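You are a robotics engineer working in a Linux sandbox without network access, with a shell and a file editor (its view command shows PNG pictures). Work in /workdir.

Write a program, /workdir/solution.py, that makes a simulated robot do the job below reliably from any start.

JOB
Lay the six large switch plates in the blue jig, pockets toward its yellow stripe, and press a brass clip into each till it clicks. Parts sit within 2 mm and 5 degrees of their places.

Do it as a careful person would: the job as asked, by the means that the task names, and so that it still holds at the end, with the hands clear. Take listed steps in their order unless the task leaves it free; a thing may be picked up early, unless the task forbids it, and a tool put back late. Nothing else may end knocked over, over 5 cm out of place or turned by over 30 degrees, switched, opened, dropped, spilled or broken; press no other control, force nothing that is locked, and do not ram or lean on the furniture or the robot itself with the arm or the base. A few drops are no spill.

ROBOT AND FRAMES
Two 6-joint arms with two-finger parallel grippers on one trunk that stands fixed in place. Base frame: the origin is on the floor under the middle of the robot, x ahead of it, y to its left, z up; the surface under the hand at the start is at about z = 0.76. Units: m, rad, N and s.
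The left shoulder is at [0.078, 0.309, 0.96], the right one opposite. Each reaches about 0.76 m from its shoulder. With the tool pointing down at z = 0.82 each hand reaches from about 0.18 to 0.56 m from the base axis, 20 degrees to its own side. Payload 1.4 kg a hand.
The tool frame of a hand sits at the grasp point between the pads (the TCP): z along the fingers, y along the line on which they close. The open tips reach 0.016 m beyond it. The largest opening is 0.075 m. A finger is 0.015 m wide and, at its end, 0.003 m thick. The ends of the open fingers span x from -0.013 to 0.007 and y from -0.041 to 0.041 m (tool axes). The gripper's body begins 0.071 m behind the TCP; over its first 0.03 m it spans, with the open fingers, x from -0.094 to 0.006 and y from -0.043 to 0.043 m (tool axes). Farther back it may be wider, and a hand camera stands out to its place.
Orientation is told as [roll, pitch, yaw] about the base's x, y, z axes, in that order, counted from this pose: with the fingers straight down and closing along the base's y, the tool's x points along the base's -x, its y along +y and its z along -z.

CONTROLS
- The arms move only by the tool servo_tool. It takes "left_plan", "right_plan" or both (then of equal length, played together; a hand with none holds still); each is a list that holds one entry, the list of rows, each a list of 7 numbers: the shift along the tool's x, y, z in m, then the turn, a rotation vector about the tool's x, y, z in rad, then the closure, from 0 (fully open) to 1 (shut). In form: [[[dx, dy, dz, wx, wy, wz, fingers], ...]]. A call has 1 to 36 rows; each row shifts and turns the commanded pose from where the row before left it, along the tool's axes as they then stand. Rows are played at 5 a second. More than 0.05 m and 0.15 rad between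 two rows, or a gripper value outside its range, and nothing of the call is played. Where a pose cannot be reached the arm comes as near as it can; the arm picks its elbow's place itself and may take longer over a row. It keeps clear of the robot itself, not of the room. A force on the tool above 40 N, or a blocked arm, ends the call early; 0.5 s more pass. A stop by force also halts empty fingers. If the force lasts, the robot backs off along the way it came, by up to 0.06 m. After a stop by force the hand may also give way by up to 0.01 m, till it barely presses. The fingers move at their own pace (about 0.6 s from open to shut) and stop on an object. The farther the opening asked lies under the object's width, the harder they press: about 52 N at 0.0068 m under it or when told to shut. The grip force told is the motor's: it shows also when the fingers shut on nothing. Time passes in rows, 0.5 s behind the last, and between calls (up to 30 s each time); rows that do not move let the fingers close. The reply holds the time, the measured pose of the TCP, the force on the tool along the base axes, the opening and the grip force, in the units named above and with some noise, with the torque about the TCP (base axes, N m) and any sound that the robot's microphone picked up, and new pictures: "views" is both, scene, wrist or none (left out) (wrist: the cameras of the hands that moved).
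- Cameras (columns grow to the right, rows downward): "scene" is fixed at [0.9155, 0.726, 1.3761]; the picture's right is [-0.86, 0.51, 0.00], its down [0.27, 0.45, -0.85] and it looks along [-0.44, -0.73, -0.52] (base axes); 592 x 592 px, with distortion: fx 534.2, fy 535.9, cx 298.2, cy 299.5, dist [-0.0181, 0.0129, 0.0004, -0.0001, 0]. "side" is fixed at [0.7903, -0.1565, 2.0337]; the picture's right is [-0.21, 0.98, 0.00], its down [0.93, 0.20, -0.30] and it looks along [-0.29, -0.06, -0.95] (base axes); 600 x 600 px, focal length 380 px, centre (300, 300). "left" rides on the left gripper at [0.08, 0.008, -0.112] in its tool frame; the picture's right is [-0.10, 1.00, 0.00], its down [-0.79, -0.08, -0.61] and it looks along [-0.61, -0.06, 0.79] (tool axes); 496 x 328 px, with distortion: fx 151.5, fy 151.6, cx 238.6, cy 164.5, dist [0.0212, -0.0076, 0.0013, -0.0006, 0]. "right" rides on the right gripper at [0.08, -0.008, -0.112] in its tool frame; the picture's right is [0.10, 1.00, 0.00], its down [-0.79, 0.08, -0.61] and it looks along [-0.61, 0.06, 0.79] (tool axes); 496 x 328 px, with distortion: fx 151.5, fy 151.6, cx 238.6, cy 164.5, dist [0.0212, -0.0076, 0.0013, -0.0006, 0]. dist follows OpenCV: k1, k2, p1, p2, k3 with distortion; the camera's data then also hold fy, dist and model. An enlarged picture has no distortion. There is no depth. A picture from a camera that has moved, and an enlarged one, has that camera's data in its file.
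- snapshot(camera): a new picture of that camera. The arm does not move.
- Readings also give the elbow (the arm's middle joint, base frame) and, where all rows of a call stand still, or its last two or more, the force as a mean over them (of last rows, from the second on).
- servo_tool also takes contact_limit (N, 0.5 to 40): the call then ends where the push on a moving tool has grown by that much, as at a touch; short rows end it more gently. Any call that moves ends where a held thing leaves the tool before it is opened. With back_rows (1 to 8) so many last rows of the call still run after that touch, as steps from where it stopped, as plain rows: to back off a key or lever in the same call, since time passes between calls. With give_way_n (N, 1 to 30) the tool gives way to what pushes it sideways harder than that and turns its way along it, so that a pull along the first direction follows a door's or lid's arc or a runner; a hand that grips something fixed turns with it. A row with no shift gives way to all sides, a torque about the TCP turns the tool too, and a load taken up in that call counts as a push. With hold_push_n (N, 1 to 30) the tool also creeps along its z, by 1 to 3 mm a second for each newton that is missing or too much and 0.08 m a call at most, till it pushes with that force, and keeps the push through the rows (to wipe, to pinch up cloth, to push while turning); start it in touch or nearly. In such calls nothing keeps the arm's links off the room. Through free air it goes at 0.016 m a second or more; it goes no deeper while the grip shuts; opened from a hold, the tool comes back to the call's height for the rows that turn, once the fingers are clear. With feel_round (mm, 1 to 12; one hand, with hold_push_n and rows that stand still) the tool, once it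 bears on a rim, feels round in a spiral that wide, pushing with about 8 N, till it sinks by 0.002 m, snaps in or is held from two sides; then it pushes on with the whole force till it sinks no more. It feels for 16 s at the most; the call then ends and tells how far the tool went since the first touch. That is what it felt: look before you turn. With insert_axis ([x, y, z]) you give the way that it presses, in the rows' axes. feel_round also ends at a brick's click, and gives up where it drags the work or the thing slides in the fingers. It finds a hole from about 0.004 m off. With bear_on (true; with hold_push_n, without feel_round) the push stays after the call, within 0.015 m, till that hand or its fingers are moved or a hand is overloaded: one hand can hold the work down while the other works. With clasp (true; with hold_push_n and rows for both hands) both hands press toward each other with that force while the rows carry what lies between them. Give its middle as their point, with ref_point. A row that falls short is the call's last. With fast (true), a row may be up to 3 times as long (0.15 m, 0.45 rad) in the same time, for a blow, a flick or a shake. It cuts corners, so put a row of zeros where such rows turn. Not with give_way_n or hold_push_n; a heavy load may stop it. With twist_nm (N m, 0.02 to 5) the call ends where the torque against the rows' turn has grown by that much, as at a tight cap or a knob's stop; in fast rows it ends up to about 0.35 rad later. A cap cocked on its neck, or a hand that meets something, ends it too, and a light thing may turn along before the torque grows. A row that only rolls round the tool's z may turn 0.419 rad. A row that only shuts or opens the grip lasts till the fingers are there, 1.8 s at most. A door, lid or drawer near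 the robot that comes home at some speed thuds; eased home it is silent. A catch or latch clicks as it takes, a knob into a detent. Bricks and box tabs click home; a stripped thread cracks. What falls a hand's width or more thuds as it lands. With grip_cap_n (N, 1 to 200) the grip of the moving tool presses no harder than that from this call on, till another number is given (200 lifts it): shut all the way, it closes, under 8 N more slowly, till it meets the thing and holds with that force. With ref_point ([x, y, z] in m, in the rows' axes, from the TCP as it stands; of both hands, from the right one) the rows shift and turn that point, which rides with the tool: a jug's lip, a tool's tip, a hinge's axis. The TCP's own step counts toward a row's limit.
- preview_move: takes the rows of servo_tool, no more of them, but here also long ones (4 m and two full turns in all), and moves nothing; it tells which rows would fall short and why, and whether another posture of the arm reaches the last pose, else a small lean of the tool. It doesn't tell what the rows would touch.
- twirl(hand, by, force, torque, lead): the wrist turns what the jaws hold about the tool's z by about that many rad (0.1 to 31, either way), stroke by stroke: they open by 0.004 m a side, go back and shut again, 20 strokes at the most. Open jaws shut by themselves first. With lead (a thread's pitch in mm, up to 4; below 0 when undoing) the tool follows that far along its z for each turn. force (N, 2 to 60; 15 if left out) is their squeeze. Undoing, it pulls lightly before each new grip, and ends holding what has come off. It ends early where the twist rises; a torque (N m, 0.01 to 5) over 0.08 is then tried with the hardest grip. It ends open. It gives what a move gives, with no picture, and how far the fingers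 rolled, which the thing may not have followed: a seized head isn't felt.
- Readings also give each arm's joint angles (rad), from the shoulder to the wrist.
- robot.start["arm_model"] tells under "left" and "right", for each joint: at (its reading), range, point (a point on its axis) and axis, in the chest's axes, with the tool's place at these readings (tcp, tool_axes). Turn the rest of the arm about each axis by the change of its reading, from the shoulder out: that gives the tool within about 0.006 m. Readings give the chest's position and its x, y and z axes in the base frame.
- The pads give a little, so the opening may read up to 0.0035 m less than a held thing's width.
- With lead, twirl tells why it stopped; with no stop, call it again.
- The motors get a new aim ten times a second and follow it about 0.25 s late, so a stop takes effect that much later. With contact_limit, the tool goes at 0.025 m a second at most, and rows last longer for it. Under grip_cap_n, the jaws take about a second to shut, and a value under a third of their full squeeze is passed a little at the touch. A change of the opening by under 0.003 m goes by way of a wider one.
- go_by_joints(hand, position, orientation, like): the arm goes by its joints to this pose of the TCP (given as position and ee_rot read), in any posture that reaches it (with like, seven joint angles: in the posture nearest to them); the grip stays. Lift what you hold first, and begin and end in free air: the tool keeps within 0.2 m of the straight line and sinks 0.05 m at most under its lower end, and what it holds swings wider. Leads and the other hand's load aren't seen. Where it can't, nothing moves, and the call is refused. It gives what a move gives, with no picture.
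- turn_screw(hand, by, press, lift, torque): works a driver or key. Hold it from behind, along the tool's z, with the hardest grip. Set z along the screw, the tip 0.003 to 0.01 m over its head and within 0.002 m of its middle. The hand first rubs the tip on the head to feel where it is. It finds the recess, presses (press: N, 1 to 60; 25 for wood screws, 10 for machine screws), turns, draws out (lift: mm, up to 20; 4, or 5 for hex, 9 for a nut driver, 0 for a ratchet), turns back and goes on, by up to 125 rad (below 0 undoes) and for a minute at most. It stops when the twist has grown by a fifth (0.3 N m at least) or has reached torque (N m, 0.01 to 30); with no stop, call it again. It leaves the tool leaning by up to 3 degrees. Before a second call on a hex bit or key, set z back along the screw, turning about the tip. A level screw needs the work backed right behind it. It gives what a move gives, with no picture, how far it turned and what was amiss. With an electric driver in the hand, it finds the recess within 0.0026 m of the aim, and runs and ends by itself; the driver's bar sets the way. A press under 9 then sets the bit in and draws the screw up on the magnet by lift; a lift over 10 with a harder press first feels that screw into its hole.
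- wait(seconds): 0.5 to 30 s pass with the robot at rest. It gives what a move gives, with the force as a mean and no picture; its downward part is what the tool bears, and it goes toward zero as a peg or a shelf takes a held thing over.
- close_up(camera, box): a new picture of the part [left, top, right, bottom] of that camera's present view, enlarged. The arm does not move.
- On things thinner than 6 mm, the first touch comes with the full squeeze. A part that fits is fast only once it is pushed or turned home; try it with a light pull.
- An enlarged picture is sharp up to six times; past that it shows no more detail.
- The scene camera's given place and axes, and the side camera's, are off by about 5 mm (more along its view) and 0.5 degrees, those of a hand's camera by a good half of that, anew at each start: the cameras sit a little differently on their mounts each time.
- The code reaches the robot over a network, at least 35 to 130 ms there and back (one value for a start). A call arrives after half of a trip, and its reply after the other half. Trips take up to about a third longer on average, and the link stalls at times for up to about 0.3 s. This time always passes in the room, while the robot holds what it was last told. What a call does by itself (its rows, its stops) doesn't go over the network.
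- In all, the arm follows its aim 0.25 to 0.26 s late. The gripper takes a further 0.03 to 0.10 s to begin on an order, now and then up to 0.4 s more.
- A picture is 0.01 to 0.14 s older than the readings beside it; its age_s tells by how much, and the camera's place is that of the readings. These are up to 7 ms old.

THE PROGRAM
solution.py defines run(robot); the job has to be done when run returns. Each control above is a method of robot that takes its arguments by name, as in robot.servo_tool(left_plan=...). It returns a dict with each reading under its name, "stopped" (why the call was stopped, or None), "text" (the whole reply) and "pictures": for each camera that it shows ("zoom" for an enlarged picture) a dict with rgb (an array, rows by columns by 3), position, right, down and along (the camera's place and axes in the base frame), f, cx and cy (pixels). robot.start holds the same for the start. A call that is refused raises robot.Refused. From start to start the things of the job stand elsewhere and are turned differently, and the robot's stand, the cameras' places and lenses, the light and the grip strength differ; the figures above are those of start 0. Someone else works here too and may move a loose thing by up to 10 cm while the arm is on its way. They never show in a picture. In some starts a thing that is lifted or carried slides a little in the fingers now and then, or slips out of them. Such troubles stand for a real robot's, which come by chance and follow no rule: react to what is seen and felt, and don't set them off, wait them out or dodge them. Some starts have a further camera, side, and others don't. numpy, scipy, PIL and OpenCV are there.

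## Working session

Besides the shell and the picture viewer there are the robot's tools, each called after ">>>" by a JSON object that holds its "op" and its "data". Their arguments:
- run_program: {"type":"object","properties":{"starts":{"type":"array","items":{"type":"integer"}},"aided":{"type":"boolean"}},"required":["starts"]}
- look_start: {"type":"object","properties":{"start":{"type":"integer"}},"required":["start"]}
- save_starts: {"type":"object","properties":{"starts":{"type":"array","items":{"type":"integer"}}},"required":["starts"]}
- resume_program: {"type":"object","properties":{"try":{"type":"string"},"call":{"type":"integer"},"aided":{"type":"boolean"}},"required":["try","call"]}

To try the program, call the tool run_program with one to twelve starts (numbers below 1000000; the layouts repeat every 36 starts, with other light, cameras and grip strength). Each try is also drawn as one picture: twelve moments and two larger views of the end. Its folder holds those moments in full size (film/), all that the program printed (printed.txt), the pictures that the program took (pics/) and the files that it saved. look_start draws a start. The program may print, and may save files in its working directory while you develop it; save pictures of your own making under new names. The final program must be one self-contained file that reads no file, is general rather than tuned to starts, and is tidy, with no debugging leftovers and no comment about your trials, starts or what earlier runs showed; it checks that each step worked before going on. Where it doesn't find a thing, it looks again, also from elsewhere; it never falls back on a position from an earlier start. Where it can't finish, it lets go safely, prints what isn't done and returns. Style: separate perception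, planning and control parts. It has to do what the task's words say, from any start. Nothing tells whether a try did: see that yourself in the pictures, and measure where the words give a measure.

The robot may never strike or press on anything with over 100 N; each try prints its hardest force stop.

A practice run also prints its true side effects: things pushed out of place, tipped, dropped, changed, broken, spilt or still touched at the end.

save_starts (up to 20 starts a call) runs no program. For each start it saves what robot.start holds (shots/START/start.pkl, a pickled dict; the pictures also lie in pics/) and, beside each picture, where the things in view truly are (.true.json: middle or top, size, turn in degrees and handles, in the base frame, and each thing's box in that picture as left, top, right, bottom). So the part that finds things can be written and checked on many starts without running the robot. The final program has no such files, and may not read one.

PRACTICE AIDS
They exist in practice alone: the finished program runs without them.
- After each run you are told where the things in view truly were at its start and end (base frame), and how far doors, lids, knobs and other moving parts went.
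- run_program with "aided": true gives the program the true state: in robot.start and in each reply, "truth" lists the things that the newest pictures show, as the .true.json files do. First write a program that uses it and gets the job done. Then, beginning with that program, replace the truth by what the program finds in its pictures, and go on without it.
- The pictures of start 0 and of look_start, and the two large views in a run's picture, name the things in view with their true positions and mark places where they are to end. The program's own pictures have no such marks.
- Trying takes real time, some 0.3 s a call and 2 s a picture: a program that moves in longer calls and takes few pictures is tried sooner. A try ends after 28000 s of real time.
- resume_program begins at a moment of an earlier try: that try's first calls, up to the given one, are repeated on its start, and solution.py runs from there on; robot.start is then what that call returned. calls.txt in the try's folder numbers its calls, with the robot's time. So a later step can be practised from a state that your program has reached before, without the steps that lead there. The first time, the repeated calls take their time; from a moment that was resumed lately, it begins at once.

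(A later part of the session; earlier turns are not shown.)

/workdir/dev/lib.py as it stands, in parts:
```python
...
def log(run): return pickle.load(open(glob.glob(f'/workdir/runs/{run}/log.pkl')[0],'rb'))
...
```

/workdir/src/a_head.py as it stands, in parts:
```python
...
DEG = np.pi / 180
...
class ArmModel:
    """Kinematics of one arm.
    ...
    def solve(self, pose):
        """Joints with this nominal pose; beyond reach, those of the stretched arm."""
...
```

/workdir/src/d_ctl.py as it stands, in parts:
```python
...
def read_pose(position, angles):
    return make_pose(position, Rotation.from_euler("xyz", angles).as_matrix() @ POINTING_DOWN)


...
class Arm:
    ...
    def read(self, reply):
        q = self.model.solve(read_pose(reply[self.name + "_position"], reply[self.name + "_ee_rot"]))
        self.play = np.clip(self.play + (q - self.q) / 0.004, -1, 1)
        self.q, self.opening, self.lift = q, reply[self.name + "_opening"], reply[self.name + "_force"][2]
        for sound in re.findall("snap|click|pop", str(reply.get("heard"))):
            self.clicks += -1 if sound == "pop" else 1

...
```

```bash
cd /workdir; cat dev/ins.py dev/trace.py dev/show.py; python3 dev/ins.py $(ls runs | grep ^019) 2>&1 | cut -c1-200 | head -150
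```

```text
exec(open('/workdir/dev/lib.py').read())
def f(v,n=1): return '['+' '.join(f'{x:.{n}f}' for x in np.ravel(v))+']'
for run in sys.argv[1:]:
    print('\n'+run,end=' ')
    for e in log(run):
        t=e['tag']
        if t=='move':
            g=e['grasp']; first=None; mv=e
            if e['slot'] is not None: print(f"\n {e['call']} {e['kind'][0]}{e['arm'][0]} q{g[0]} t{g[1]/DEG:.0f} s{e['slot']}",end=' ')
        if t=='held':
            if first is None: first=inverse(e['tool'])@e['was']
            d=step_between(first,inverse(e['tool'])@e['fit']['pose'])
        if t=='inserted': print(('!' if abs(d[2])>1.2e-3 or abs(d[3:]).max()>.06 else '')+f(e['off'][:3],0)+('c' if e['clicked'] else ''),end=' ')
        if t=='inspect': print('insp%.2f'%e['fit']['score'],end=' ')
        if t=='setback' and 'no longer' not in e['text']: print('X:'+e['text'][-24:],end=' ')
exec(open('/workdir/dev/lib.py').read())
run=sys.argv[1]; a=int(sys.argv[2]) if len(sys.argv)>2 else 0; b=int(sys.argv[3]) if len(sys.argv)>3 else 1e9
def f(v,n=1): return '['+' '.join(f'{x:.{n}f}' for x in np.ravel(v))+']'
for e in log(run):
    if not a<=e['call']<=b: continue
    t=e['tag']; p=f"{e['call']}"
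    if t=='touch': print(p,'touch tip',f(e['tip']*1e3),'model',f(e['by_model']*1e3),'F',e['lift'],'%.2f'%e['fit']['score'])
    elif t=='cal': print(p,'cal',e['misses'])
    elif t=='move': g=e['grasp']; print(f"\n{p} t{e['t']:.0f} {e['kind']} {e['arm'][0]} q{g[0]} t{g[1]/DEG:.0f} a{g[2]*1e3:.0f} g{g[3]*1e3:.1f} {f(e['pose'][:3,3],3)}>{e['slot'] if e['slot'] is not None else f(e['goal'][:2,3],2)}",end=' ')
    elif t=='approach': print('a'+f(e['miss']*1e3)+('q%.2f'%e['q'][2] if e['attempt']==0 else ''),end=' ')
    elif t=='hover': print(f"hov {e['fit']['score']:.2f}{f(step_between(e['was'],e['fit']['pose'])[:3]*1e3)}",end=' ')
    elif t=='grip': print(f"grip{f(e['miss'][:3]*1e3)} o{(e['opening']-e['width'])*1e3:.1f}",end=' ')
    elif t=='held': d=step_between(e['was'],e['fit']['pose'])*1e3; print(f"h{e['fit']['score']:.2f}"+(f(d[:3])+f(d[3:],0) if abs(d[:3]).max()>1 or abs(d[3:]).max()>25 else ''),end=' ')
    elif t=='track': d=step_between(e['was'],e['fit']['pose'])*1e3; print((f"j{e['fit']['score']:.2f}"+f(d[:3])+' ') if abs(d[:3]).max()>1.5 or e['fit']['score']<0.8 else '',end='')
    elif t=='inserted': print(f"IN{f(e['off'][:3])}"+('click' if e['clicked'] else ''),end=' ')
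    elif t=='press': print(f"p{e['depth']*1e3:.0f}:{e['lift']:.0f}N"+('click' if e['clicked'] else ''),end=' ')
    elif t=='inspect': print(f"insp{e['fit']['score']:.2f}{f(e['off'][:3])}{f(e['off'][3:],0)}",end=' ')
    elif t=='setback': print(f"\n  {p} SETBACK {e['text']}",end=' ')
    elif t=='call' and 'text' in e['r']:
        x=[l for l in e['r']['text'].split('\n') if l and not l.startswith(('left_','right_','chest','t:','left joints','right joints','stops so far')) and 'picture' not in l and e['n']!='close_up']
        if x: print('<'+p+' '+' '.join(x)[:110]+'>',end=' ')
print()
exec(open('/workdir/dev/lib.py').read())
# usage: show.py run tags first last cols
run=sys.argv[1]; tags=sys.argv[2].split(','); a=int(sys.argv[3]); b=int(sys.argv[4]); cols=int(sys.argv[5]) if len(sys.argv)>5 else 3
ims=[]
K={'plate':PLATE,'clip':CLIP}
for e in log(run):
    if 'picture' in e and (e['tag'] in tags or tags==['all']) and a<=e['call']<=b:
        p=pic(e['picture']); items=[]; t=f"{e['call']} {e['tag']}"
        edges=e['edges'] if 'edges' in e else K[e['kind']].edges if 'kind' in e else None
        for f in ([e['fit']] if e.get('fit') else [])+list(e.get('fits',[])):
            items.append((K[f['kind']].edges if 'kind' in f else edges,f['pose'])); t+=' %.2f/%.2f'%(f['score'],f['seen'])
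        ims.append(draw(p,items,1,t+' '+str(e.get('note',''))))
print(len(ims)); mont(ims[:15],'pics/m.png',cols,1)

019_start0 
 126 pr q0 t0 s3 [-1 -0 1] insp0.91 
 146 pr q0 t0 s1 [-0 -0 2] insp0.91 
 166 pr q0 t0 s0 [1 -0 5] [-1 0 1] insp0.93 
 196 pr q0 t0 s2 [-1 -0 2] insp0.93 
 218 pr q0 t21 s5 [-2 -0 2] [-2 -0 2] [-2 -0 1] [-0 1 5] X:oes not go into its seat 
 273 pl q0 t0 s5 [-0 0 0] insp0.93 
 296 pr q0 t21 s4 [-2 -0 2] [-2 -0 2] [6 0 4] [1 2 5] X:oes not go into its seat 
 351 pl q0 t0 s4 [-0 -0 -0] insp0.89 
 372 cl q0 t0 s4 [-0 1 0]c insp0.78 
 395 cl q0 t0 s5 [0 1 1] insp0.78 
 424 cr q3 t21 s0 [0 2 1]c insp0.51 
 450 cl q3 t21 s1 [0 0 2] insp0.26 insp0.96 
 504 cr q0 t0 s2 [-0 -0 0] insp0.85 X:get down beside the clip 
 559 cl q2 t21 s3 [0 -0 1] insp0.32 insp0.85 insp1.00 insp0.89 insp1.00 insp0.89 insp1.00 insp0.80 insp1.00 insp0.80 insp1.00 insp0.80 insp1.00 insp0.83 
019_start10 
 127 pr q0 t0 s4 [-1 -0 1] insp0.91 
 147 pr q0 t0 s1 [2 -0 4] [-1 -0 1] insp0.93 
 174 pr q0 t0 s2 [-1 -0 1] insp0.93 
 197 pr q0 t15 s5 [-3 0 3] [-2 0 2] [-2 -0 2] [-2 0 2] X:oes not go into its seat 
 250 pl q0 t0 s5 [-1 0 1] insp0.91 
 274 pr q3 t21 s0 [2 2 5] [3 1 5] [0 2 2] [0 2 2] X:oes not go into its seat 
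 325 pr q0 t0 s0 [1 -1 4] [-1 -0 1] insp0.91 
 372 pr q1 t0 s3 [-0 -1 2] insp0.91 
 393 cr q2 t0 s0 [1 1 1]c insp0.71 
 421 cl q0 t0 s5 [0 1 2] insp0.49 
 447 cl q0 t12 s4 [-1 0 2] insp0.52 
 478 cl q3 t21 s3 [0 1 1] insp0.60 
 508 cl q3 t21 s2 [0 2 2] insp0.57 
 559 cr q3 t0 s1 [-0 0 1]c insp0.84 insp1.00 insp0.94 insp1.00 insp0.86 insp1.00 insp0.96 insp1.00 insp0.85 insp1.00 insp0.85 insp0.80 insp0.56 
019_start12 
 126 pr q0 t0 s0 [-1 -0 1] insp0.91 
 147 pr q0 t9 s2 [-1 -0 1] insp0.91 
 168 pr q0 t0 s1 [-1 -0 2] insp0.91 
 193 pr q0 t18 s3 [-1 -0 1] insp0.98 
 240 pl q0 t0 s5 [-1 0 1] insp0.91 
 265 pr q0 t21 s4 [-3 0 2] [-3 0 2] [19 -9 7] [2 1 5] X:oes not go into its seat 
 325 pl q0 t0 s4 [-1 1 1] insp0.91 
 345 cl q0 t0 s3 [-0 0 1]c insp0.83 
 368 cl q0 t0 s5 [-1 0 1]c insp0.83 
 391 cl q2 t0 s4 [0 0 1]c insp0.78 
 416 cl q3 t6 s1 [-0 -0 1] insp0.25 insp0.80 
 449 cl q2 t15 s0 [-0 -0 2] insp0.00 insp0.03 insp0.15 insp0.23 X:does not sit in its seat 
 539 cl q2 t12 s2 [1 -0 1] insp0.54 insp0.67 insp0.02 insp0.66 insp0.44 insp1.00 insp0.83 insp1.00 insp0.80 insp1.00 insp0.80 insp1.00 insp0.89 insp1.00 insp0.86 
019_start13 
 134 pr q0 t3 s0 [-1 -0 1] insp0.91 
 154 pr q0 t9 s1 [-2 -0 2] [-2 -0 2] [-1 -0 2] insp0.91 
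 194 pr q0 t15 s2 X:d not close on the plate 
 216 pr q0 t15 s2 [-0 -0 1] insp0.99 
 237 pr q1 t21 s3 [0 -1 1] insp0.83 
 279 pl q0 t0 s5 [-1 0 1] insp0.93 
 322 pl q1 t0 s4 [-0 -0 1] insp0.84 
 343 cl q2 t0 s5 [1 -1 2] insp0.81 
 371 cl q2 t9 s2 [1 -1 2] insp0.53 
 397 cl q1 t0 s4 [-0 1 1] insp0.89 
 424 cl q3 t21 s1 [-0 0 1] insp0.45 
 453 cl q0 t21 s0 [-0 0 2] insp0.74 
 497 cl q1 t0 s3 [0 -1 1] insp0.89 insp1.00 insp0.80 insp1.00 insp0.72 insp0.69 insp0.86 insp1.00 insp0.80 insp1.00 insp0.87 insp1.00 insp0.89 insp1.00 insp0.89 
019_start14 
 126 pr q0 t0 s0 [-0 -0 1] insp0.89 
 148 pr q0 t0 s5 [-1 -0 1] insp0.89 
 173 pr q1 t0 s4 [0 -0 1] insp0.82 
 194 pr q1 t0 s1 [2 -0 3] [-0 0 1] insp0.94 
 227 pr q1 t15 s2 X:te is not under the hand 
 239 pr q1 t21 s3 [0 -6 1] [0 -6 1] [2 -0 4] [2 -0 5] X:oes not go into its seat 
 292 pr q0 t0 s3 [-1 -0 1] insp0.91 
 336 pr q0 t0 s2 [0 0 -0] insp0.91 
 360 cr q2 t0 s0 [1 1 2]c insp0.78 
 387 cl q2 t0 s5 [-0 -1 1] insp0.00 insp0.00 insp0.00 insp0.00 X:does not sit in its seat 
 448 cr q0 t0 s2 [5 4 7] [4 4 11] [-2 6 11] [-0 3 12] X:oes not go into its seat 
 505 cr q0 t0 s1 [-0 -1 0] insp0.78 
 533 cl q1 t0 s5 [1 -4 -6] [1 -2 -4] [-5 -4 -4] [-4 -4 -5] X:oes not go into its seat 
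 596 cl q0 t0 s5 [-0 2 -5] [0 2 -4] [8 8 -2] [3 5 -3] X:oes not go into its seat 
 664 cr q0 t0 s3 [-1 -1 1]c insp0.00 insp0.02 insp0.00 insp0.00 X:does not sit in its seat 
 699 cr q3 t0 s2 [-14 -4 15] [0 0 1]c insp0.77 
 737 cl q2 t9 s5 [2 -4 -4] [1 -2 -3] [-7 -5 -5] [-6 -2 -0] X:oes not go into its seat 
 794 cl q2 t0 s5 [1 -3 -5] [1 -3 -4] [-5 -4 -3] [-1 -5 -5] X:oes not go into its seat 
 846 cl q2 t0 s5 [1 -4 -4] [-2 -2 -4] [-7 -6 -2] [-1 -5 -4] X:oes not go into its seat 
 906 cl q2 t0 s5 [1 -4 -4] [-0 -2 -4] [-3 -5 -4] 
019_start15 
 132 pr q1 t0 s0 [0 -1 1] insp0.91 
 153 pr q1 t15 s1 [0 -2 3] [0 -2 3] [0 -2 2] [0 -2 2] X:oes not go into its seat 
 211 pl q0 t0 s4 [-2 0 4] [-2 0 4] [-1 0 3] [-1 0 3] X:oes not go into its seat 
 263 pl q0 t0 s5 [-4 0 1] [-1 0 2] insp0.83 
 293 pr q0 t9 s1 [-1 -0 2] insp0.80 
 314 pr q1 t18 s2 [0 -1 1] insp0.82 
 336 pr q0 t21 s3 [-2 -0 2] [-2 -0 2] [-0 -0 2] insp0.91 
 400 pl q1 t0 s4 [-0 0 0] insp0.98 
 421 cl q2 t0 s5 [1 -1 2]c insp0.78 
 446 cl q0 t3 s3 [-1 1 1] insp0.78 
 477 cl q2 t9 s2 [0 -1 1] insp0.29 insp0.24 insp0.62 
 513 cl q0 t15 s1 X:ip is not under the hand 
 518 cl q2 t0 s4 [1 -1 1] insp0.81 
 546 cl q0 t15 s1 X:ip is not under the hand 
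 552 cl q0 t15 s1 X:ip is not under the hand 
 558 cl q0 t15 s1 [-1 5 5] [-1 0 1] insp0.40 
 613 cr q0 t6 s0 [-0 -1 2] insp0.38 insp1.00 insp0.76 insp0.94 insp0.76 insp0.86 insp0.30 insp0.96 insp0.58 insp1.00 insp0.78 insp1.00 insp0.91 insp0.96 insp0.94 
019_start16 
 125 pr q0 t0 s0 [-0 -0 1] insp0.91 
 145 pr q0 t0 s1 X:te is not under the hand 
 151 pr q1 t0 s2 [-0 0 1] insp0.88 
 172 pr q0 t15 s4 [-1 0 2] insp0.98 
 199 pr q0 t0 s1 [-1 -0 1] insp0.91 
 239 pr q1 t21 s5 [-2 -1 4] [-2 -2 4] [0 0 -0] insp0.84 
 305 pr q0 t6 s3 [-1 0 1] insp0.93 
 327 cr q0 t0 s0 X:rm stopped: out of reach X:rm stopped: out of reach 
 332 cr q2 t0 s0 [0 1 1] insp0.21 insp0.34 insp0.09 insp0.52 
 367 cl q2 t0 s3 [1 -1 1]c insp0.00 insp0.00 insp0.00 insp0.00 X:does not sit in its seat 
 432 cr q0 t0 s1 X:id not close on the clip 
 471 cr q0 t0 s1 X:id not close on the clip 
 494 cr q0 t0 s1 X:id not close on the clip X: is now the measured one 
 519 cr q2 t0 s1 X: stand free on the table 
 530 cl q0 t0 s4 [-1 0 1]c insp0.82 
 557 cl q0 t0 s5 [-1 0 1]c insp0.78 
 602 cr q0 t0 s1 X:id not close on the clip 
 650 cr q0 t0 s1 X:id not close on the clip 
 677 cr q0 t0 s1 X:id not close on the clip X:n the way under the clip 
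 731 cr q0 t0 s1 X:id not close on the clip 
 755 cr q2 t0 s1 X:id not close on the clip 
019_start3 
 193 pr q0 t0 s0 [-1 -0 1] insp0.91 
 214 pr q0 t0 s1 [1 -0 6] [-1 -0 3] insp0.91 
 247 pr q0 t6 s3 [-1 -0 1] insp0.93 
 267 pr q0 t21 s4 [-4 -0 3] [-4 -0 3] [13 -1 6] [12 -1 6] X:oes not go into its seat 
 326 pl q0 t0 s5 [-1 0 1] insp0.93 
 349 pr q1 t21 s4 [-0 -2 2] [-0 -2 2] [0 -1 1] insp0.84 X:d not close on the plate X:et down beside the plate X:d not close on the plate 
 469 pr q0 t0 s2 [-1 -0 1] insp0.91 
 490 cr q0 t0 s0 [-1 -0 2]c insp0.80 
 516 cl q0 t0 s5 [-1 0 1]c insp0.85 
 540 cl q2 t0 s4 [0 -0 0]c insp0.86 
 563 cl q0 t6 s3 [-1 0 0]c insp0.77 
 586 cl q2 t9 s2 [1 -1 2] insp0.45 
 613 cl q3 t21 s1 X:get down beside the clip 
 629 cl q0 t21 s1 [-1 1 1]c insp0.00 insp0.00 insp0.00 insp0.00 X:does not sit in its seat insp1.00 insp0.89 insp0.14 insp0.00 insp0.01 insp0.00 insp0.16 insp0.00 insp1.00 insp0.70 insp1.00 insp0.83 i
 725 pr q1 t0 s1 [0 0 1] insp0.87 insp1.00 insp0.87 insp1.00 insp0.83 insp1.00 insp0.75 insp1.00 insp0.69 insp1.00 insp0.83 insp1.00 insp0.83 
019_start6 
 126 pr q0 t0 s0 [-1 -0 1] insp0.91 
 148 pr q0 t0 s1 [-0 0 0] insp0.93 
 170 pr q1 t0 s2 [-0 1 0] insp0.90 
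 192 pr q1 t3 s3 [-0 0 0] insp0.87 
 216 pr q0 t21 s5 [-3 -4 4] [-5 -4 4] [-1 -0 1] insp1.00 
 257 pr q0 t21 s4 [-3 -3 5] [-2 0 1] [-0 3 5] [-1 0 1] insp0.91 
 306 cl q2 t0 s5 [1 -1 2] insp0.86 
 333 cl q0 t0 s4 [-1 0 1]c insp0.72 
 357 cl q2 t0 s3 [1 -0 1]c insp0.79 
 380 cl q0 t9 s2 X:id not close on the clip 
 398 cl q0 t9 s2 X:get down beside the clip 
 413 cl q1 t6 s2 [0 -0 1]c insp0.95 
 446 cr q3 t12 s0 [0 0 1]c insp0.47 
```

```bash
cd /workdir && python3 dev/ins.py $(ls runs | grep ^018) 2>&1 | sed 's/insp1.00.*//' | cut -c1-110 | awk '{printf "%s |", $0} /^018/{print ""}' | fold -w 3000; echo; grep -n "stages\|pull" src_v3/c_plan.py; cat dev/stages.py
```

```text
 |018_start39  |
 123 pr q0 t0 s0 [-0 0 0] insp0.91  | 148 pr q0 t0 s1 [3 2 0] [2 2 0] [3 -1 -0] [3 -0 -1] X:oes not go into its seat  | 216 pl q0 t0 s5 [-1 0 1] insp0.91  | 243 pr q0 t0 s1 [1 -0 4] [-1 -0 1] insp0.91  | 279 pr q0 t21 s4 [0 -0 1]  | 306 pr q1 t21 s3 [0 2 -0] [-3 -2 2] [-2 2 1] [1 1 0] insp0.82  | 380 pr q0 t0 s2 [-0 -0 0] insp0.91  | 405 cr q0 t0 s0 [0 -1 0] insp0.90  | 436 cl q0 t0 s5 [1 1 1] insp0.74  | 464 cl q2 t0 s4 [-1 -0 -0] insp0.71  | 492 cl q0 t6 s3 [2 0 -1] insp0.63  | 520 cl q2 t9 s2 [-0 -0 1] insp0.70  |018_start42  |
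 121 pr q0 t0 s0 [-1 -0 1] insp0.91  | 146 pr q1 t0 s1 [2 0 3] [-0 0 0] insp0.85  | 180 pr q0 t3 s3 [-0 -0 0] insp0.91  | 206 pr q1 t0 s2 [0 -1 2] insp0.89  | 231 pr q0 t21 s5 [-0 -0 0] insp0.99  | 256 pr q0 t21 s4 [4 -1 -0] [1 -3 2] [4 -1 -0] [4 -1 -0] X:oes not go into its seat  | 320 pl q0 t0 s4 [-1 0 1] insp0.89  | 344 cl q2 t0 s5 [-1 -0 0] insp0.77  | 371 cl q0 t0 s4 [1 0 -1] insp0.67  | 410 cl q2 t0 s3 [-1 -1 -0] insp0.70  | 440 cl q0 t9 s2 [0 0 0] insp0.58  | 473 cr q3 t12 s0 [-1 -1 -1] insp0.81  | 508 cl q2 t21 s1 [-1 -0 1] insp0.47  |018_start45  |
 122 pr q0 t0 s0 [-1 -0 1] insp0.91  | 146 pr q0 t9 s1 [0 -0 1] insp0.91  | 174 pr q0 t18 s2 [0 0 -0] insp0.95  | 201 pr q1 t21 s3 [-1 -3 4] [1 1 1] insp0.85  | 260 pl q0 t0 s4 [-1 0 1] insp0.93  | 308 pl q0 t0 s5 [2 0 5] [-0 0 1] insp0.91  | 344 cl q0 t0 s1 [1 0 0] insp0.90  | 374 cl q2 t0 s5 [-1 -0 -1]c insp0.77  | 399 cl q2 t3 s4 [-0 -0 -0]c insp0.78  | 428 cl q0 t9 s3 [0 1 1] insp0.57  | 472 cl q0 t21 s2 [-0 1 1] insp0.42  |018_start48  |
 122 pr q0 t0 s0 [-0 -0 1] insp0.91  | 149 pr q0 t12 s3 [-0 -0 1] insp0.91  | 176 pr q0 t21 s4 [2 1 5] [1 1 5] [5 0 4] [-2 0 1] X:oes not go into its seat  | 243 pl q0 t0 s5 [1 -2 6] [-1 -0 2] insp0.91  | 297 pr q1 t0 s1 [-0 0 1] insp0.84  | 343 pr q1 t6 s2 [0 1 -0] insp0.92  | 378 pr q0 t21 s4 [7 1 5] [-1 -0 1] insp0.93  | 423 cl q0 t0 s3 [1 -0 -0] insp0.84  | 450 cl q0 t0 s5 [1 0 -0] insp0.77  | 477 cl q2 t0 s4 [-1 -1 0] insp0.84  | 506 cl q3 t6 s1 [1 -0 1] insp0.76  | 536 cl q0 t15 s0 X:ip is not under the hand  | 544 cl q1 t0 s2 [-1 1 0] insp0.73  | 593 cl q0 t15 s0 [0 -0 1] X:the clip did not click  | 661 cr q0 t0 s0 [1 -1 -0] insp0.78  |018_start51  |
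 126 pr q1 t0 s0 [2 -1 4] [-0 -0 0] insp0.96  | 162 pr q1 t18 s1 [0 1 -0] insp0.86  | 188 pr q1 t21 s2 [2 0 3] [1 -2 4] [0 1 -0] insp0.84  | 238 pr q0 t21 s3 [-1 0 0] insp0.96  | 288 pl q0 t0 s4 [-1 0 1] insp0.91  | 336 pl q1 t0 s5 [0 -0 1] insp0.98  | 361 cl q0 t0 s5 [1 0 0] insp0.71  | 390 cl q2 t0 s4 [-2 -0 -0] insp0.72  | 419 cl q2 t6 s3 [-2 -1 -0] insp0.60  |018_start54  |
 122 pr q0 t0 s4 [-0 -0 -0] insp0.66  | 148 pr q0 t0 s3 [3 -0 4] [-1 -0 0] insp0.91  | 183 pr q0 t0 s2 [-1 -0 1] insp0.91  | 207 pr q0 t0 s1 [-0 -0 1] insp0.91  | 231 pr q0 t6 s5 [4 -0 5] [3 2 6] [-1 -0 2] insp0.91  | 278 pr q3 t21 s0 [3 1 5] [0 1 1] insp0.88  | 318 cl q0 t0 s5 [0 0 1] insp0.84  | 349 cr q0 t6 s1 [-1 -0 0]c insp0.62  | 379 cl q0 t9 s4 [1 4 4] [1 1 0] insp0.62  | 416 cl q0 t18 s3 [0 -0 1] insp0.53  | 450 cr q3 t21 s0 [-0 0 -0]c insp0.78  | 500 cr q2 t0 s2 [-1 -0 0] insp0.81  |018_start57  |
 123 pr q0 t0 s0 [-0 -0 1] insp0.91  | 150 pr q0 t6 s3 [2 -0 4] [-0 -0 0] insp0.93  | 184 pr q1 t0 s1 [0 -0 1] insp0.91  | 208 pr q1 t21 s5 [1 -1 1] insp0.85  | 257 pr q1 t15 s4 [0 0 0] insp0.87  | 303 pr q0 t0 s2 [1 -1 5] [-1 -0 2] insp0.91  | 340 cl q2 t0 s5 [-0 0 0] insp0.81  | 371 cl q0 t0 s4 [1 0 1] insp0.76  | 402 cl q0 t9 s2 [0 0 1] insp0.70  | 434 cr q0 t12 s0 [-1 -1 2] insp0.58  | 469 cl q2 t21 s1 [-1 -0 1] insp0.57  | 520 cl q1 t0 s3 [-0 1 0] insp0.83  |018_start60  |
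 124 pr q0 t0 s2 [-0 -0 0] insp0.91  | 151 pr q0 t0 s0 [3 -0 4] [-1 -0 1] insp0.95  | 188 pr q1 t21 s4 [0 1 -1] insp0.86  | 236 pr q1 t0 s1 [-0 -1 2] insp0.93  | 282 pr q1 t6 s3 [0 1 -0] insp0.88  | 307 pr q1 t21 s5 [2 1 3] [1 -1 4] [0 1 -1] insp0.86  | 361 cl q0 t0 s5 [1 1 0] insp0.84  | 389 cl q0 t0 s4 [1 0 -0] insp0.88  | 416 cl q2 t0 s3 [-1 -0 0] insp0.89  | 446 cl q0 t18 s1 [1 0 1] insp0.67  | 476 cl q3 t21 s2 [1 0 1] insp0.78  | 507 cl q3 t21 s0 [1 2 4] [0 -0 1] insp0.91  |
41:    options = [make_pose(inward * pull) @ raised(pose, height) for pull in np.arange(0, 0.1, 0.002)]
293:    stages = np.array([(4.5, 4, 1), (4.5, -9, 1), (-9, -9, 1), (-9, -9, 0.25), (-2, -10, 0)])
299:        for inward, height, share in stages:
exec(open('/workdir/dev/lib.py').read())
def f(v,n=1): return '['+' '.join(f'{x:.{n}f}' for x in np.ravel(v))+']'
kind=sys.argv[1]; n=0
for run in sys.argv[2:]:
    S=[]
    for e in log(run):
        t=e['tag']
        if t=='move': mv=e
        if t=='approach': ap=e; S=[]
        if t=='stage': S.append(e)
        if t=='held': h=e
        if t=='inserted' and e['kind']==kind:
            ok=abs(e['off'][:2]).max()<(1.5 if kind=='plate' else 2.2) and e['off'][2]<(2.8 if kind=='plate' else 3.8)
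            g=mv['grasp']; sg=np.sign(S[1]['want'][:2])
            n+=ok
            if not ok or n%12==0: print('ok ' if ok else 'BAD',run[9:],e['call'],f"{mv['arm'][0]} q{g[0]} t{g[1]/DEG:.0f} e{ap['q'][2]:.1f}",f(sg,0),' '.join(f(np.r_[s['off'][:2]*sg,s['off'][2]]) for s in S),'>',f(np.r_[e['off'][:2]*sg,e['off'][2]]),f(e['off'][3:],0),'h%.2f'%h['fit']['score'])
```

```bash
cd /workdir && python3 dev/trace.py 019_start0 196 350 | cut -c1-900; python3 dev/show.py 019_start0 held 228 255 3
```

```text
196 t463 plate r q0 t0 a0 g8.0 [0.573 -0.398 0.758]>2 hov 0.97[-3.0 -2.2 -1.1] a[-1.6 -1.1 0.1]q-0.77 a[-0.8 -1.3 2.9]q-0.77 a[1.8 -1.1 -0.0] grip[0.1 -1.2 -0.8] o-0.8 h0.97 a[2.2 -4.1 1.9]q0.05 a[-0.7 -1.0 -0.5] h0.88 IN[-0.9 -0.2 2.1] insp0.93[0.0 0.2 0.2][24 -1 -0] 
218 t512 plate r q0 t21 a0 g8.0 [0.545 -0.110 0.761]>5 hov 0.98[-0.4 -5.0 -4.1] a[-2.7 0.4 -0.8]q-0.60 a[-1.3 0.4 0.2] a[-0.4 -0.3 -0.6]q-0.58 grip[-2.1 -1.0 -0.7] o-1.0 h0.85[-1.3 0.0 -0.0][2 13 -8] j0.90[-1.3 -0.6 -2.6] a[0.9 -2.1 4.0]q0.00 a[1.4 -1.1 1.5] a[0.6 0.4 0.0] h0.85 j1.00[-0.4 -0.4 -2.1] IN[-1.7 -0.2 1.7] h0.88 a[0.6 3.0 -0.8]q-0.00 a[-1.4 0.5 -0.5] h0.89 j0.96[-0.6 -0.1 -2.1] IN[-2.1 -0.2 1.7] h0.94 a[-0.8 -1.5 -0.8]q-0.09 a[-1.4 -0.6 -0.5] h0.89 j0.96[-0.1 -0.7 -2.0] IN[-1.5 -0.4 1.2] h0.97 a[0.3 1.8 0.3]q-0.10 h0.88 j0.91[-0.2 -0.9 -2.3] IN[-0.2 1.0 4.5] 
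  267 SETBACK the plate does not go into its seat 
273 t646 plate l q0 t0 a0 g8.0 [0.281 0.048 0.762]>5 hov 1.00[-1.7 -2.8 -0.0] a[0.2 -0.4 -1.3]q0.50 a[0.2 0.8 -1.2]q0.51 a[0.2 0.2 0.3] grip[0.2 0.0 0.5] o-0.6 h0.89 a[0.6 1.2 1.3]q-0.01 h0.85 IN[-0.5 0.1 0.4] insp0.93[-0.8 -0.1 0.6][-28 5 1] 
296 t703 plate r q0 t21 a-16 g8.0 [0.618 -0.181 0.758]>4 hov 1.00[-1.5 0.9 -0.7] a[-0.7 0.6 -2.5]q-0.71 a[-1.6 0.2 -3.2]q-0.71 a[-2.0 -0.2 -1.3] a[2.2 -0.1 1.9] a[-1.6 -0.4 -1.0] a[-1.2 -0.2 1.4] grip[-1.7 -0.6 1.5] o-1.1 h1.00 a[4.2 -1.7 6.4]q0.29 a[0.2 -1.5 1.0] h1.00 IN[-2.3 -0.1 1.6] h1.00 a[1.5 1.0 0.7]q0.26 a[0.3 0.9 0.2] h1.00 IN[-2.3 -0.0 1.6] h1.00 a[-0.4 -0.5 -0.0]q0.16 h0.88 j0.86[-0.8 -0.1 -1.5] IN[6.2 0.4 3.6] h0.88 a[0.1 -0.6 0.6]q0.14 h0.88 IN[0.6 2.5 4.8] 
  346 SETBACK the plate does not go into its seat 
7
```

View /workdir/pics/m.png

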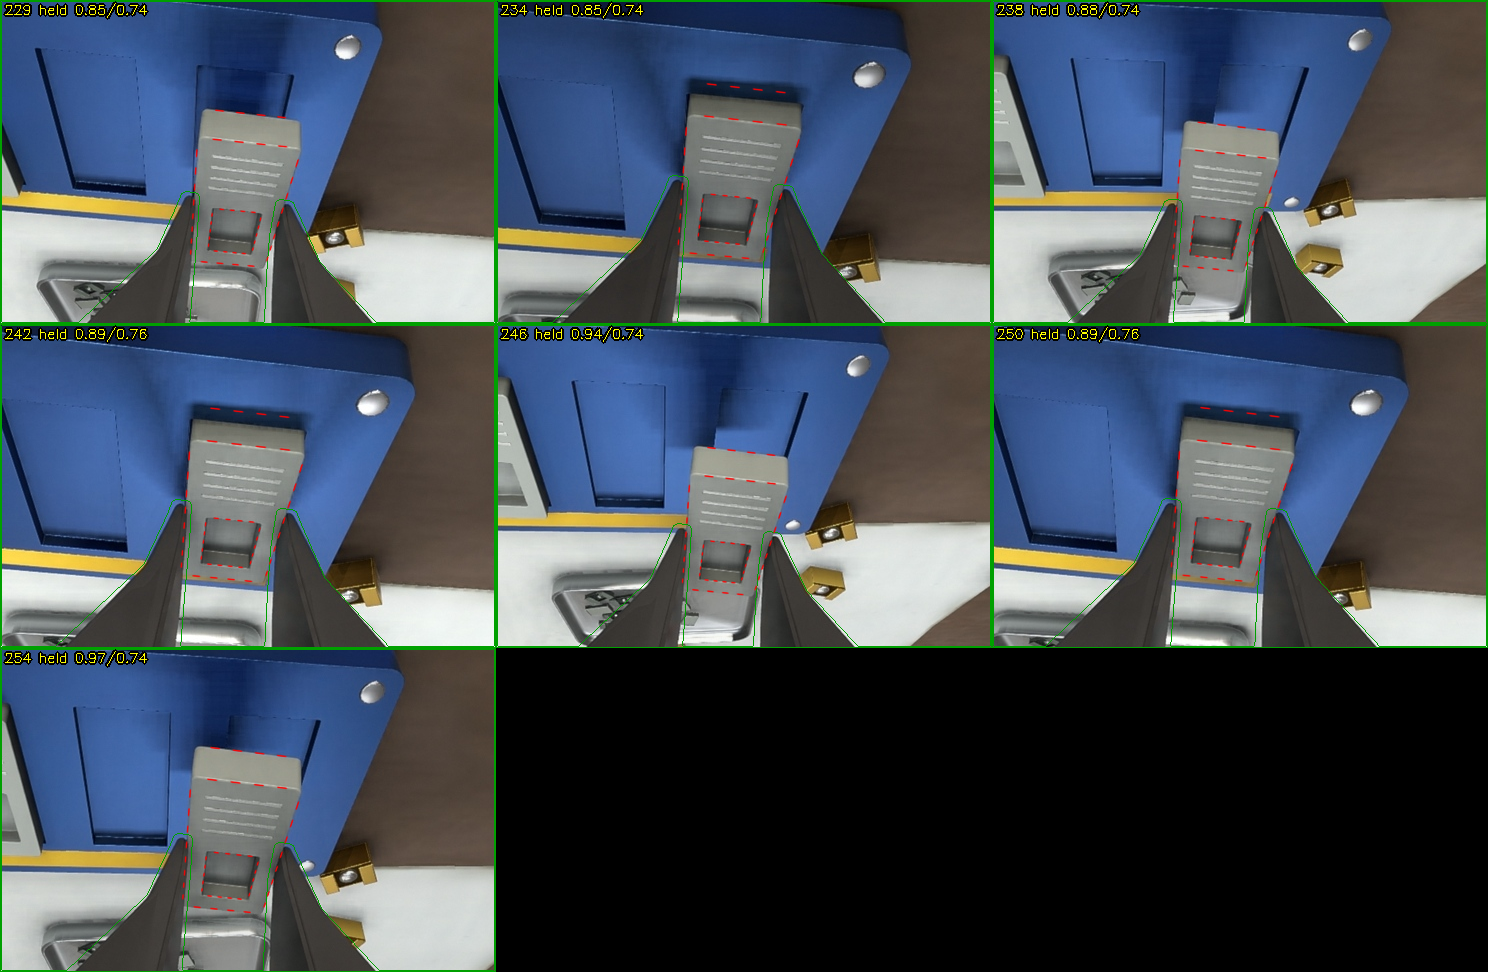

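```bash
cd /workdir && cat > dev/calls.py <<'EOF'
exec(open('/workdir/dev/lib.py').read())
# usage: calls.py run first last : per call, nominal position and aim change
run=sys.argv[1]; a,b=map(int,sys.argv[2:4])
def f(v,n=1): return '['+' '.join(f'{x:.{n}f}' for x in np.ravel(v))+']'
p0=None
for e in log(run):
    if not a<=e['call']<=b: continue
    if e['tag']!='call': print('   ',e['tag'],f(e['off']) if 'off' in e else e.get('text',''),'%.2f'%e['fit']['score'] if e.get('fit') else ''); continue
    if e['n']!='servo_tool': continue
    k=list(e['kw'])[0]; n=k[:-5]; rows=np.array(e['kw'][k][0]); r=e['r']; P=read_pose(r[n+'_position'],r[n+'_ee_rot'])
    if p0 is None: p0=P
    print(e['call'],'t%.1f'%e['t'],n[0],len(rows),'cmd',f(P[:3,:3]@rows[:,:3].sum(0)*1e3),'c%.2f'%rows[-1,6],'pos',f((P-p0)[:3,3]*1e3),'rot',f(Rotation.from_matrix(P[:3,:3]@p0[:3,:3].T).as_rotvec()*1e3,0),'F',f(r[n+'_force'],0),'o%.1f'%(r[n+'_opening']*1e3),r.get('heard') or '',r['stopped'] or '')
EOF
python3 dev/calls.py 019_start10 433 447; echo; python3 dev/calls.py 019_start12 462 478; echo;  python3 dev/calls.py 019_start14 400 416; sed -n '/def press/,/def set_trim/p' src_v3/d_ctl.py;  sed -n '/def work_in/,/def put/p' src_v3/e_job.py | head -120
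```

```text
433 t994.5 l 23 cmd [-9.7 7.9 -13.7] c1.00 pos [0.0 0.0 0.0] rot [0 0 0] F [-2 3 2] o11.7  
    held  0.69
    track  0.86
    inserted [0.1 0.8 1.8 -16.2 -12.4 3.3] 
435 t995.5 l 2 cmd [2.7 -3.5 10.8] c1.00 pos [0.4 -0.2 1.7] rot [-2 3 2] F [-1 1 -0] o11.7  
436 t997.1 l 5 cmd [0.0 -0.0 -10.0] c1.00 pos [1.7 -1.2 0.2] rot [-5 -2 3] F [0 -0 1] o11.7  
    press  
437 t998.3 l 3 cmd [0.0 -0.0 -6.0] c1.00 pos [1.6 -1.4 -0.7] rot [-5 -2 3] F [0 1 3] o11.7  
    press  
438 t999.7 l 4 cmd [0.0 -0.0 -6.0] c1.00 pos [1.1 -1.1 -1.7] rot [-5 -2 1] F [1 0 7] o11.7 snap 
    press  
439 t1000.9 l 3 cmd [1.2 -1.0 20.3] c1.00 pos [1.8 -0.7 2.6] rot [-4 2 3] F [-3 3 0] o11.7  
440 t1001.6 l 1 cmd [0.0 0.0 0.0] c1.00 pos [1.9 -0.8 2.5] rot [-4 2 3] F [-3 3 1] o11.7  
441 t1002.4 l 1 cmd [0.8 0.3 4.2] c1.00 pos [2.9 -1.3 4.6] rot [-7 1 3] F [-2 2 0] o11.7  
442 t1003.6 l 2 cmd [0.0 0.0 0.0] c0.68 pos [3.3 -1.4 4.6] rot [-7 -1 3] F [-0 1 1] o23.7  
443 t1005.5 l 7 cmd [-5.0 14.7 30.1] c0.68 pos [-4.7 11.5 27.3] rot [-1 4 7] F [3 -2 -1] o23.7  
444 t1007.0 l 2 cmd [-0.9 -6.4 23.7] c0.00 pos [-4.2 8.4 49.7] rot [-2 4 5] F [0 -0 0] o75.1  
    inspect [-1.1 -0.3 -0.3 4.7 12.4 -2.6] 0.49
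446 t1011.3 l 11 cmd [112.8 24.5 14.4] c0.00 pos [100.9 57.1 61.6] rot [15 -205 -459] F [1 -0 0] o75.1  
    examine  
    move  

462 t1088.9 l 24 cmd [-9.5 8.4 -8.0] c1.00 pos [0.0 0.0 0.0] rot [0 0 0] F [-1 3 2] o11.8  
    held  0.81
    track  0.83
    inserted [-0.0 -0.1 1.6 2.9 -5.9 7.7] 
464 t1090.1 l 2 cmd [3.7 -3.7 10.2] c1.00 pos [1.6 0.3 3.2] rot [1 6 5] F [-3 2 -0] o11.8  
465 t1091.8 l 5 cmd [-0.1 0.0 -10.0] c1.00 pos [1.4 0.5 0.4] rot [4 8 4] F [-2 1 2] o11.8  
    press  
466 t1093.2 l 4 cmd [-0.0 0.0 -6.0] c1.00 pos [1.2 0.1 -0.3] rot [4 8 4] F [-2 0 2] o11.8 snap 
    press  
467 t1094.2 l 2 cmd [1.4 0.0 15.7] c1.00 pos [1.9 0.5 1.2] rot [8 16 5] F [-2 2 -0] o11.8  
468 t1095.0 l 1 cmd [0.0 0.0 0.0] c1.00 pos [1.9 0.4 1.0] rot [8 16 5] F [-3 4 0] o11.8  
469 t1095.9 l 1 cmd [0.7 0.3 1.3] c1.00 pos [3.0 -0.4 4.6] rot [12 17 8] F [-2 3 -1] o11.8  
470 t1097.1 l 2 cmd [0.0 0.0 0.0] c0.68 pos [4.8 -2.4 6.9] rot [4 11 6] F [-3 2 -0] o23.8  
471 t1099.1 l 7 cmd [-2.9 11.8 35.0] c0.68 pos [-1.6 10.6 29.1] rot [11 17 12] F [3 -4 0] o23.8  
472 t1100.7 l 2 cmd [-0.9 -5.3 22.5] c0.00 pos [0.9 6.1 53.7] rot [6 13 9] F [-1 2 -1] o74.7  
    inspect [-0.2 -0.8 -0.2 22.6 0.7 13.3] 0.00
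474 t1108.7 l 36 cmd [-262.6 472.1 116.0] c0.00 pos [-74.6 501.0 200.8] rot [-78 193 671] F [5 1 2] o74.7  
475 t1110.9 l 8 cmd [-77.3 26.5 13.4] c0.00 pos [-150.5 534.8 215.8] rot [-124 195 800] F [3 2 0] o74.7  
476 t1118.6 r 35 cmd [-185.3 518.3 -167.5] c0.00 pos [1.6 36.7 56.3] rot [-156 148 753] F [-2 -1 0] o74.7  
    inspect [-1.4 -1.9 0.1 24.6 -24.3 1.5] 0.03
478 t1120.8 r 7 cmd [-17.5 1.0 9.1] c0.00 pos [-12.5 41.8 54.5] rot [-252 121 1338] F [3 3 -0] o74.7  

400 t962.1 l 24 cmd [-9.7 8.4 -11.5] c1.00 pos [0.0 0.0 0.0] rot [0 0 0] F [-2 3 0] o11.9  
    held  0.27
    track  0.80
    inserted [-0.3 -0.7 0.5 9.4 3.1 4.1] 
402 t963.2 l 2 cmd [4.3 -3.8 9.7] c1.00 pos [2.2 0.7 2.5] rot [-2 3 4] F [-4 3 -1] o11.9  
403 t964.8 l 5 cmd [-0.0 -0.0 -10.0] c1.00 pos [1.9 -0.5 0.0] rot [-2 2 2] F [0 -0 2] o11.9  
    press  
404 t966.0 l 3 cmd [-0.0 -0.0 -6.0] c1.00 pos [2.0 -0.6 -0.5] rot [-2 2 2] F [0 0 3] o11.9  
    press  
405 t967.1 l 3 cmd [-0.0 -0.0 -6.0] c1.00 pos [1.9 -0.6 -1.8] rot [-2 3 2] F [-0 -1 7] o11.9 snap 
    press  
406 t968.3 l 3 cmd [2.0 -0.6 20.2] c1.00 pos [3.3 -0.8 3.4] rot [0 5 4] F [-4 3 -0] o11.9  
407 t969.1 l 1 cmd [0.0 0.0 0.0] c1.00 pos [3.5 -1.0 3.4] rot [-2 3 4] F [-2 2 0] o11.9  
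408 t969.9 l 1 cmd [1.6 -0.4 5.2] c1.00 pos [6.7 -3.0 7.6] rot [-8 -4 4] F [-4 2 -0] o11.9  
409 t971.9 l 2 cmd [0.0 0.0 0.0] c0.68 pos [7.1 -4.1 7.5] rot [-9 -7 2] F [0 0 0] o24.2  
410 t973.8 l 7 cmd [-3.0 11.7 32.4] c0.68 pos [-0.2 10.4 30.0] rot [-4 1 4] F [3 -4 -0] o24.2  
411 t974.8 l 2 cmd [0.2 -4.4 23.3] c0.00 pos [1.9 6.1 54.6] rot [-6 -6 2] F [1 -0 -1] o74.4  
    inspect [0.2 0.2 -0.1 8.0 6.8 -12.9] 0.00
413 t978.4 l 14 cmd [-5.9 -24.7 -4.6] c0.00 pos [7.6 -20.9 61.0] rot [27 -29 -730] F [-4 3 -0] o74.4  
    inspect [-1.3 0.9 0.1 -52.1 18.5 -4.6] 0.00
415 t981.2 l 10 cmd [8.0 13.6 9.3] c0.00 pos [14.2 -8.5 57.3] rot [17 1 -138] F [-1 1 -0] o74.4  
    inspect [-0.5 -0.4 0.1 -3.1 -18.4 6.9] 0.00
    def press(self, start, depth):
        """Push down by aiming `depth` under a nominal pose; the soft joints turn that into force."""
        self.play_rows(between(self.aim, raised(start, -depth), 3 * MM, 0.05), rest=1)

    def relax(self):
        """Aim where the arm is, so that it stops pushing."""
        self.play_rows(between(self.aim, self.model.nominal(self.q), 8 * MM, 0.05))

    def set_trim(self, trim):
```

```bash
cd /workdir && cat > dev/depth.py <<'EOF'
exec(open('/workdir/dev/lib.py').read())
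rows=[]
for run in sys.argv[1:]:
    for e in log(run):
        t=e['tag']
        if t=='move': mv=e; n=0; fl=None
        if t=='floor': fl=e
        if t=='grip': gr=e
        if t=='held': h=e
        if t=='track': tr=e
        if t=='inserted' and fl:
            n+=1
            seat=h['fit']['pose'].copy(); off=e['off']/1e3
            cam=h['picture']['pose'][:3,3]; s=h['fit']['pose'][:3,3]-cam; s=h['fit']['pose'][:3,:3].T@s; side=off[:2]-s[:2]/s[2]*off[2]
            if n==1 and abs(side).max()<1.1e-3 and off[2]<3.5e-3:
                q=ArmModel(1 if mv['arm']=='left' else -1,np.eye(4)).solve(fl['tool'])
                rows.append((e['kind']=='clip',mv['grasp'][1]/DEG,q[2],off[2]*1e3,fl['rise']*1e3,gr['miss'][2]*1e3,fl['lift'],(fl['z']+fl['rise']-.76)*1e3,mv['arm']=='left',int(run.split('start')[1])))
R=np.array(rows,float); np.set_printoptions(precision=1)
for k in (0,1):
    for lo,hi in ((0,1),(1,13),(13,22)):
        m=(R[:,0]==k)&(R[:,1]>=lo)&(R[:,1]<hi)
        if m.any(): print('clip' if k else 'plate',lo,hi,m.sum(),'offz %.1f sd %.1f'%(R[m,3].mean(),R[m,3].std()),'rise %.1f sd %.1f'%(R[m,4].mean(),R[m,4].std()),'gripmiss %.1f sd %.1f'%(R[m,5].mean(),R[m,5].std()),'F %.1f'%R[m,6].mean(),'floor %.1f sd %.1f'%(R[m,7].mean(),R[m,7].std()))
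for k in (0,1):
    m=R[:,0]==k; A=np.c_[np.ones(m.sum()),R[m][:,[1,2,4,5,6,7,8]]]; c=np.linalg.lstsq(A,R[m,3],rcond=None)[0]; print('1 tilt elbow rise gripmiss F floor left',np.round(c,2).tolist(),'res %.2f'%(A@c-R[m,3]).std())
    A=A[:,:2]; c=np.linalg.lstsq(A,R[m,3],rcond=None)[0]; print(np.round(c,3).tolist(),'res %.2f'%(A@c-R[m,3]).std())
EOF
python3 dev/depth.py $(ls runs | grep ^019); grep -n "def " src_v3/e_job.py | cut -c1-80 | tr '\n' ' '; python3 dev/trace.py 019_start6 380 413 | cut -c1-700;  python3 dev/trace.py 019_start13 194 216 | cut -c1-700; python3 dev/trace.py 019_start3 385 470 | cut -c1-600
```

```text
plate 0 1 35 offz 0.9 sd 0.5 rise -0.3 sd 0.8 gripmiss -0.1 sd 0.5 F 6.2 floor -0.2 sd 1.5
plate 1 13 8 offz 1.3 sd 0.7 rise 0.3 sd 0.9 gripmiss -0.2 sd 0.4 F 5.2 floor -1.4 sd 1.6
plate 13 22 15 offz 1.9 sd 0.7 rise 0.6 sd 1.2 gripmiss -0.1 sd 0.7 F 5.4 floor -2.2 sd 2.1
clip 0 1 29 offz 0.9 sd 0.5 rise 0.7 sd 1.0 gripmiss 0.1 sd 0.5 F 5.9 floor -0.5 sd 1.2
clip 1 13 13 offz 1.1 sd 0.6 rise 1.7 sd 0.9 gripmiss 0.1 sd 0.5 F 6.2 floor -1.5 sd 1.0
clip 13 22 6 offz 1.2 sd 0.3 rise 1.2 sd 1.7 gripmiss 0.2 sd 1.1 F 5.5 floor -3.3 sd 0.8
1 tilt elbow rise gripmiss F floor left [1.52, 0.05, -0.48, -0.03, 0.0, -0.09, 0.13, -0.16] res 0.56
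[0.938, 0.053] res 0.59
1 tilt elbow rise gripmiss F floor left [1.33, 0.0, -0.65, -0.01, -0.07, -0.07, 0.07, -0.09] res 0.44
[0.909, 0.015] res 0.51
15:    def __init__(self, robot): 23:    def jig(self): 26:    def obstacles(self, but=None): 31:    def park(self, arm): 36:    def fly(self, arm, pose): 49:    def find_jig(self, arm): 64:    def view_jig(self, arm): 73:    def view_fingertips(self, arm): 98:    def touch_jig(self, arm): 116:    def calibrate(self): 132:    def examine(self, arm, point, span, margin, half, **view): 150:    def note(self, kind, pose): 159:    def missing(self, kind): 162:    def survey(self, shift=0.0): 167:    def search(self, kind, place, attempt, everywhere): 185:    def __init__(self, robot): 190:    def plan(self, kind): 197:    def confirm(self, arm, part): 207:    def pick(self, arm, move): 228:    def feel_floor(self, arm, move): 242:    def reach(self, arm, grasp, tool, tolerance): 248:    def grip(self, arm, move, tolerance, higher=0.0): 257:    def release(self, arm, width, gap=6 * MM): 262:    def measure(self, arm, move, thorough=True): 278:    def bring(self, arm, move): 283:    def put_down(self, arm, move): 293:    def put_aside(self, arm, move): 304:    def insert(self, arm, move): 330:    def press_home(self, arm, move): 347:    def inspect(self, arm, kind, slot): 360:    def make(self, move): 388:    def recover(self): 395:    def place_all(self, kind): 418:    def work(self): 427:def run(robot): 
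380 t878 clip l q0 t9 a0 g8.0 [0.524 0.309 0.759]>2 hov 0.95[2.0 -0.9 -2.6] a[1.5 -0.0 -0.5]q-0.35 a[0.0 0.8 0.1]q-0.35 grip[-2.9 0.8 0.3] o-12.9 
  389 SETBACK the fingers did not close on the clip 
  394 SETBACK a clip is no longer where it was 
398 t917 clip l q0 t9 a0 g8.0 [0.536 0.257 0.759]>2 hov 1.00[2.7 -1.2 -3.0] a[-1.5 0.7 -0.6]q-0.50 a[-1.1 0.4 -1.2]q-0.49 a[-4.2 0.9 -1.3] a[1.5 0.8 3.3] a[1.2 0.5 -1.6] a[-0.5 0.7 2.2] 
  410 SETBACK the fingers do not get down beside the clip 
413 t956 clip l q1 t6 a0 g8.0 [0.536 0.258 0.760]>2 

194 t455 plate r q0 t15 a0 g8.0 [0.526 -0.398 0.759]>2 hov 0.92[-2.6 0.8 1.9] a[0.4 0.3 0.6]q-0.27 a[-0.3 0.5 0.4]q-0.27 grip[-0.6 0.5 0.2] o-25.0 
  203 SETBACK the fingers did not close on the plate 
  208 SETBACK a plate is no longer where it was 
216 t530 plate r q0 t15 a0 g8.0 [0.486 -0.310 0.760]>2 

386 t895 plate r q1 t45 a0 g2.5 [0.681 -0.341 0.755]>[0.51 -0.16] hov 0.54[1.6 -0.4 -1.5] a[-6.6 -0.0 -7.4]q-0.76 a[-7.7 -0.1 -5.4] a[-0.2 -0.8 -5.8] a[3.3 -0.8 -3.2] a[1.4 -0.5 -2.5] a[5.4 -1.7 4.8]q-0.64 a[-2.2 -0.8 -1.6] a[1.3 -0.3 0.9] a[0.8 0.5 0.4] grip[-0.9 0.8 -0.7] o-56.0 
  402 SETBACK the fingers did not close on the plate 
  407 SETBACK a plate is no longer where it was 
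411 t975 plate r q1 t39 a0 g2.5 [0.686 -0.313 0.755]>[0.51 -0.16] hov 0.93[-0.2 -0.5 -2.1] a[-2.6 1.0 -1.8]q-0.71 a[-1.5 0.6 -5.0] a[-3.5 0.2 -4.5] a[3.8 -0.8 3.1] a[-2.7 -0.4 -6.5] 
  420 SETBACK the fingers do not get down beside the plate 
423 t1006 plate r q1 t39 a0 g2.5 [0.682 -0.308 0.753]>[0.51 -0.16] hov 0.94[1.1 -1.1 0.4] a[1.6 0.8 -0.1]q-0.53 a[-2.0 0.7 0.0] a[-0.9 0.3 -1.9] a[-1.5 -1.4 -0.5]q-0.48 a[-2.1 -0.8 -1.2] a[1.7 -0.9 0.8] a[-0.4 -1.0 -3.0] a[-0.3 -0.3 -2.2] grip[-2.2 -0.2 -2.8] o-55.9 
  438 SETBACK the fingers did not close on the plate 
443 t1069 plate r q1 t36 a0 g2.5 [0.681 -0.307 0.755]>[0.52 -0.16] hov 0.93[0.6 -1.7 -1.2] a[-1.5 1.9 -1.9]q-0.65 a[-3.2 -0.4 -2.0] a[4.2 -0.6 4.2] a[-0.8 -0.3 -1.3] a[-2.4 -1.0 -5.0]q-0.61 a[3.1 -0.8 2.9] a[0.5 -0.5 0.0] grip[0.4 -0.5 0.2] o-1.1 
469 t1149 plate r q0 t0 a0 g8.0 [0.529 -0.155 0.757]>2 
```

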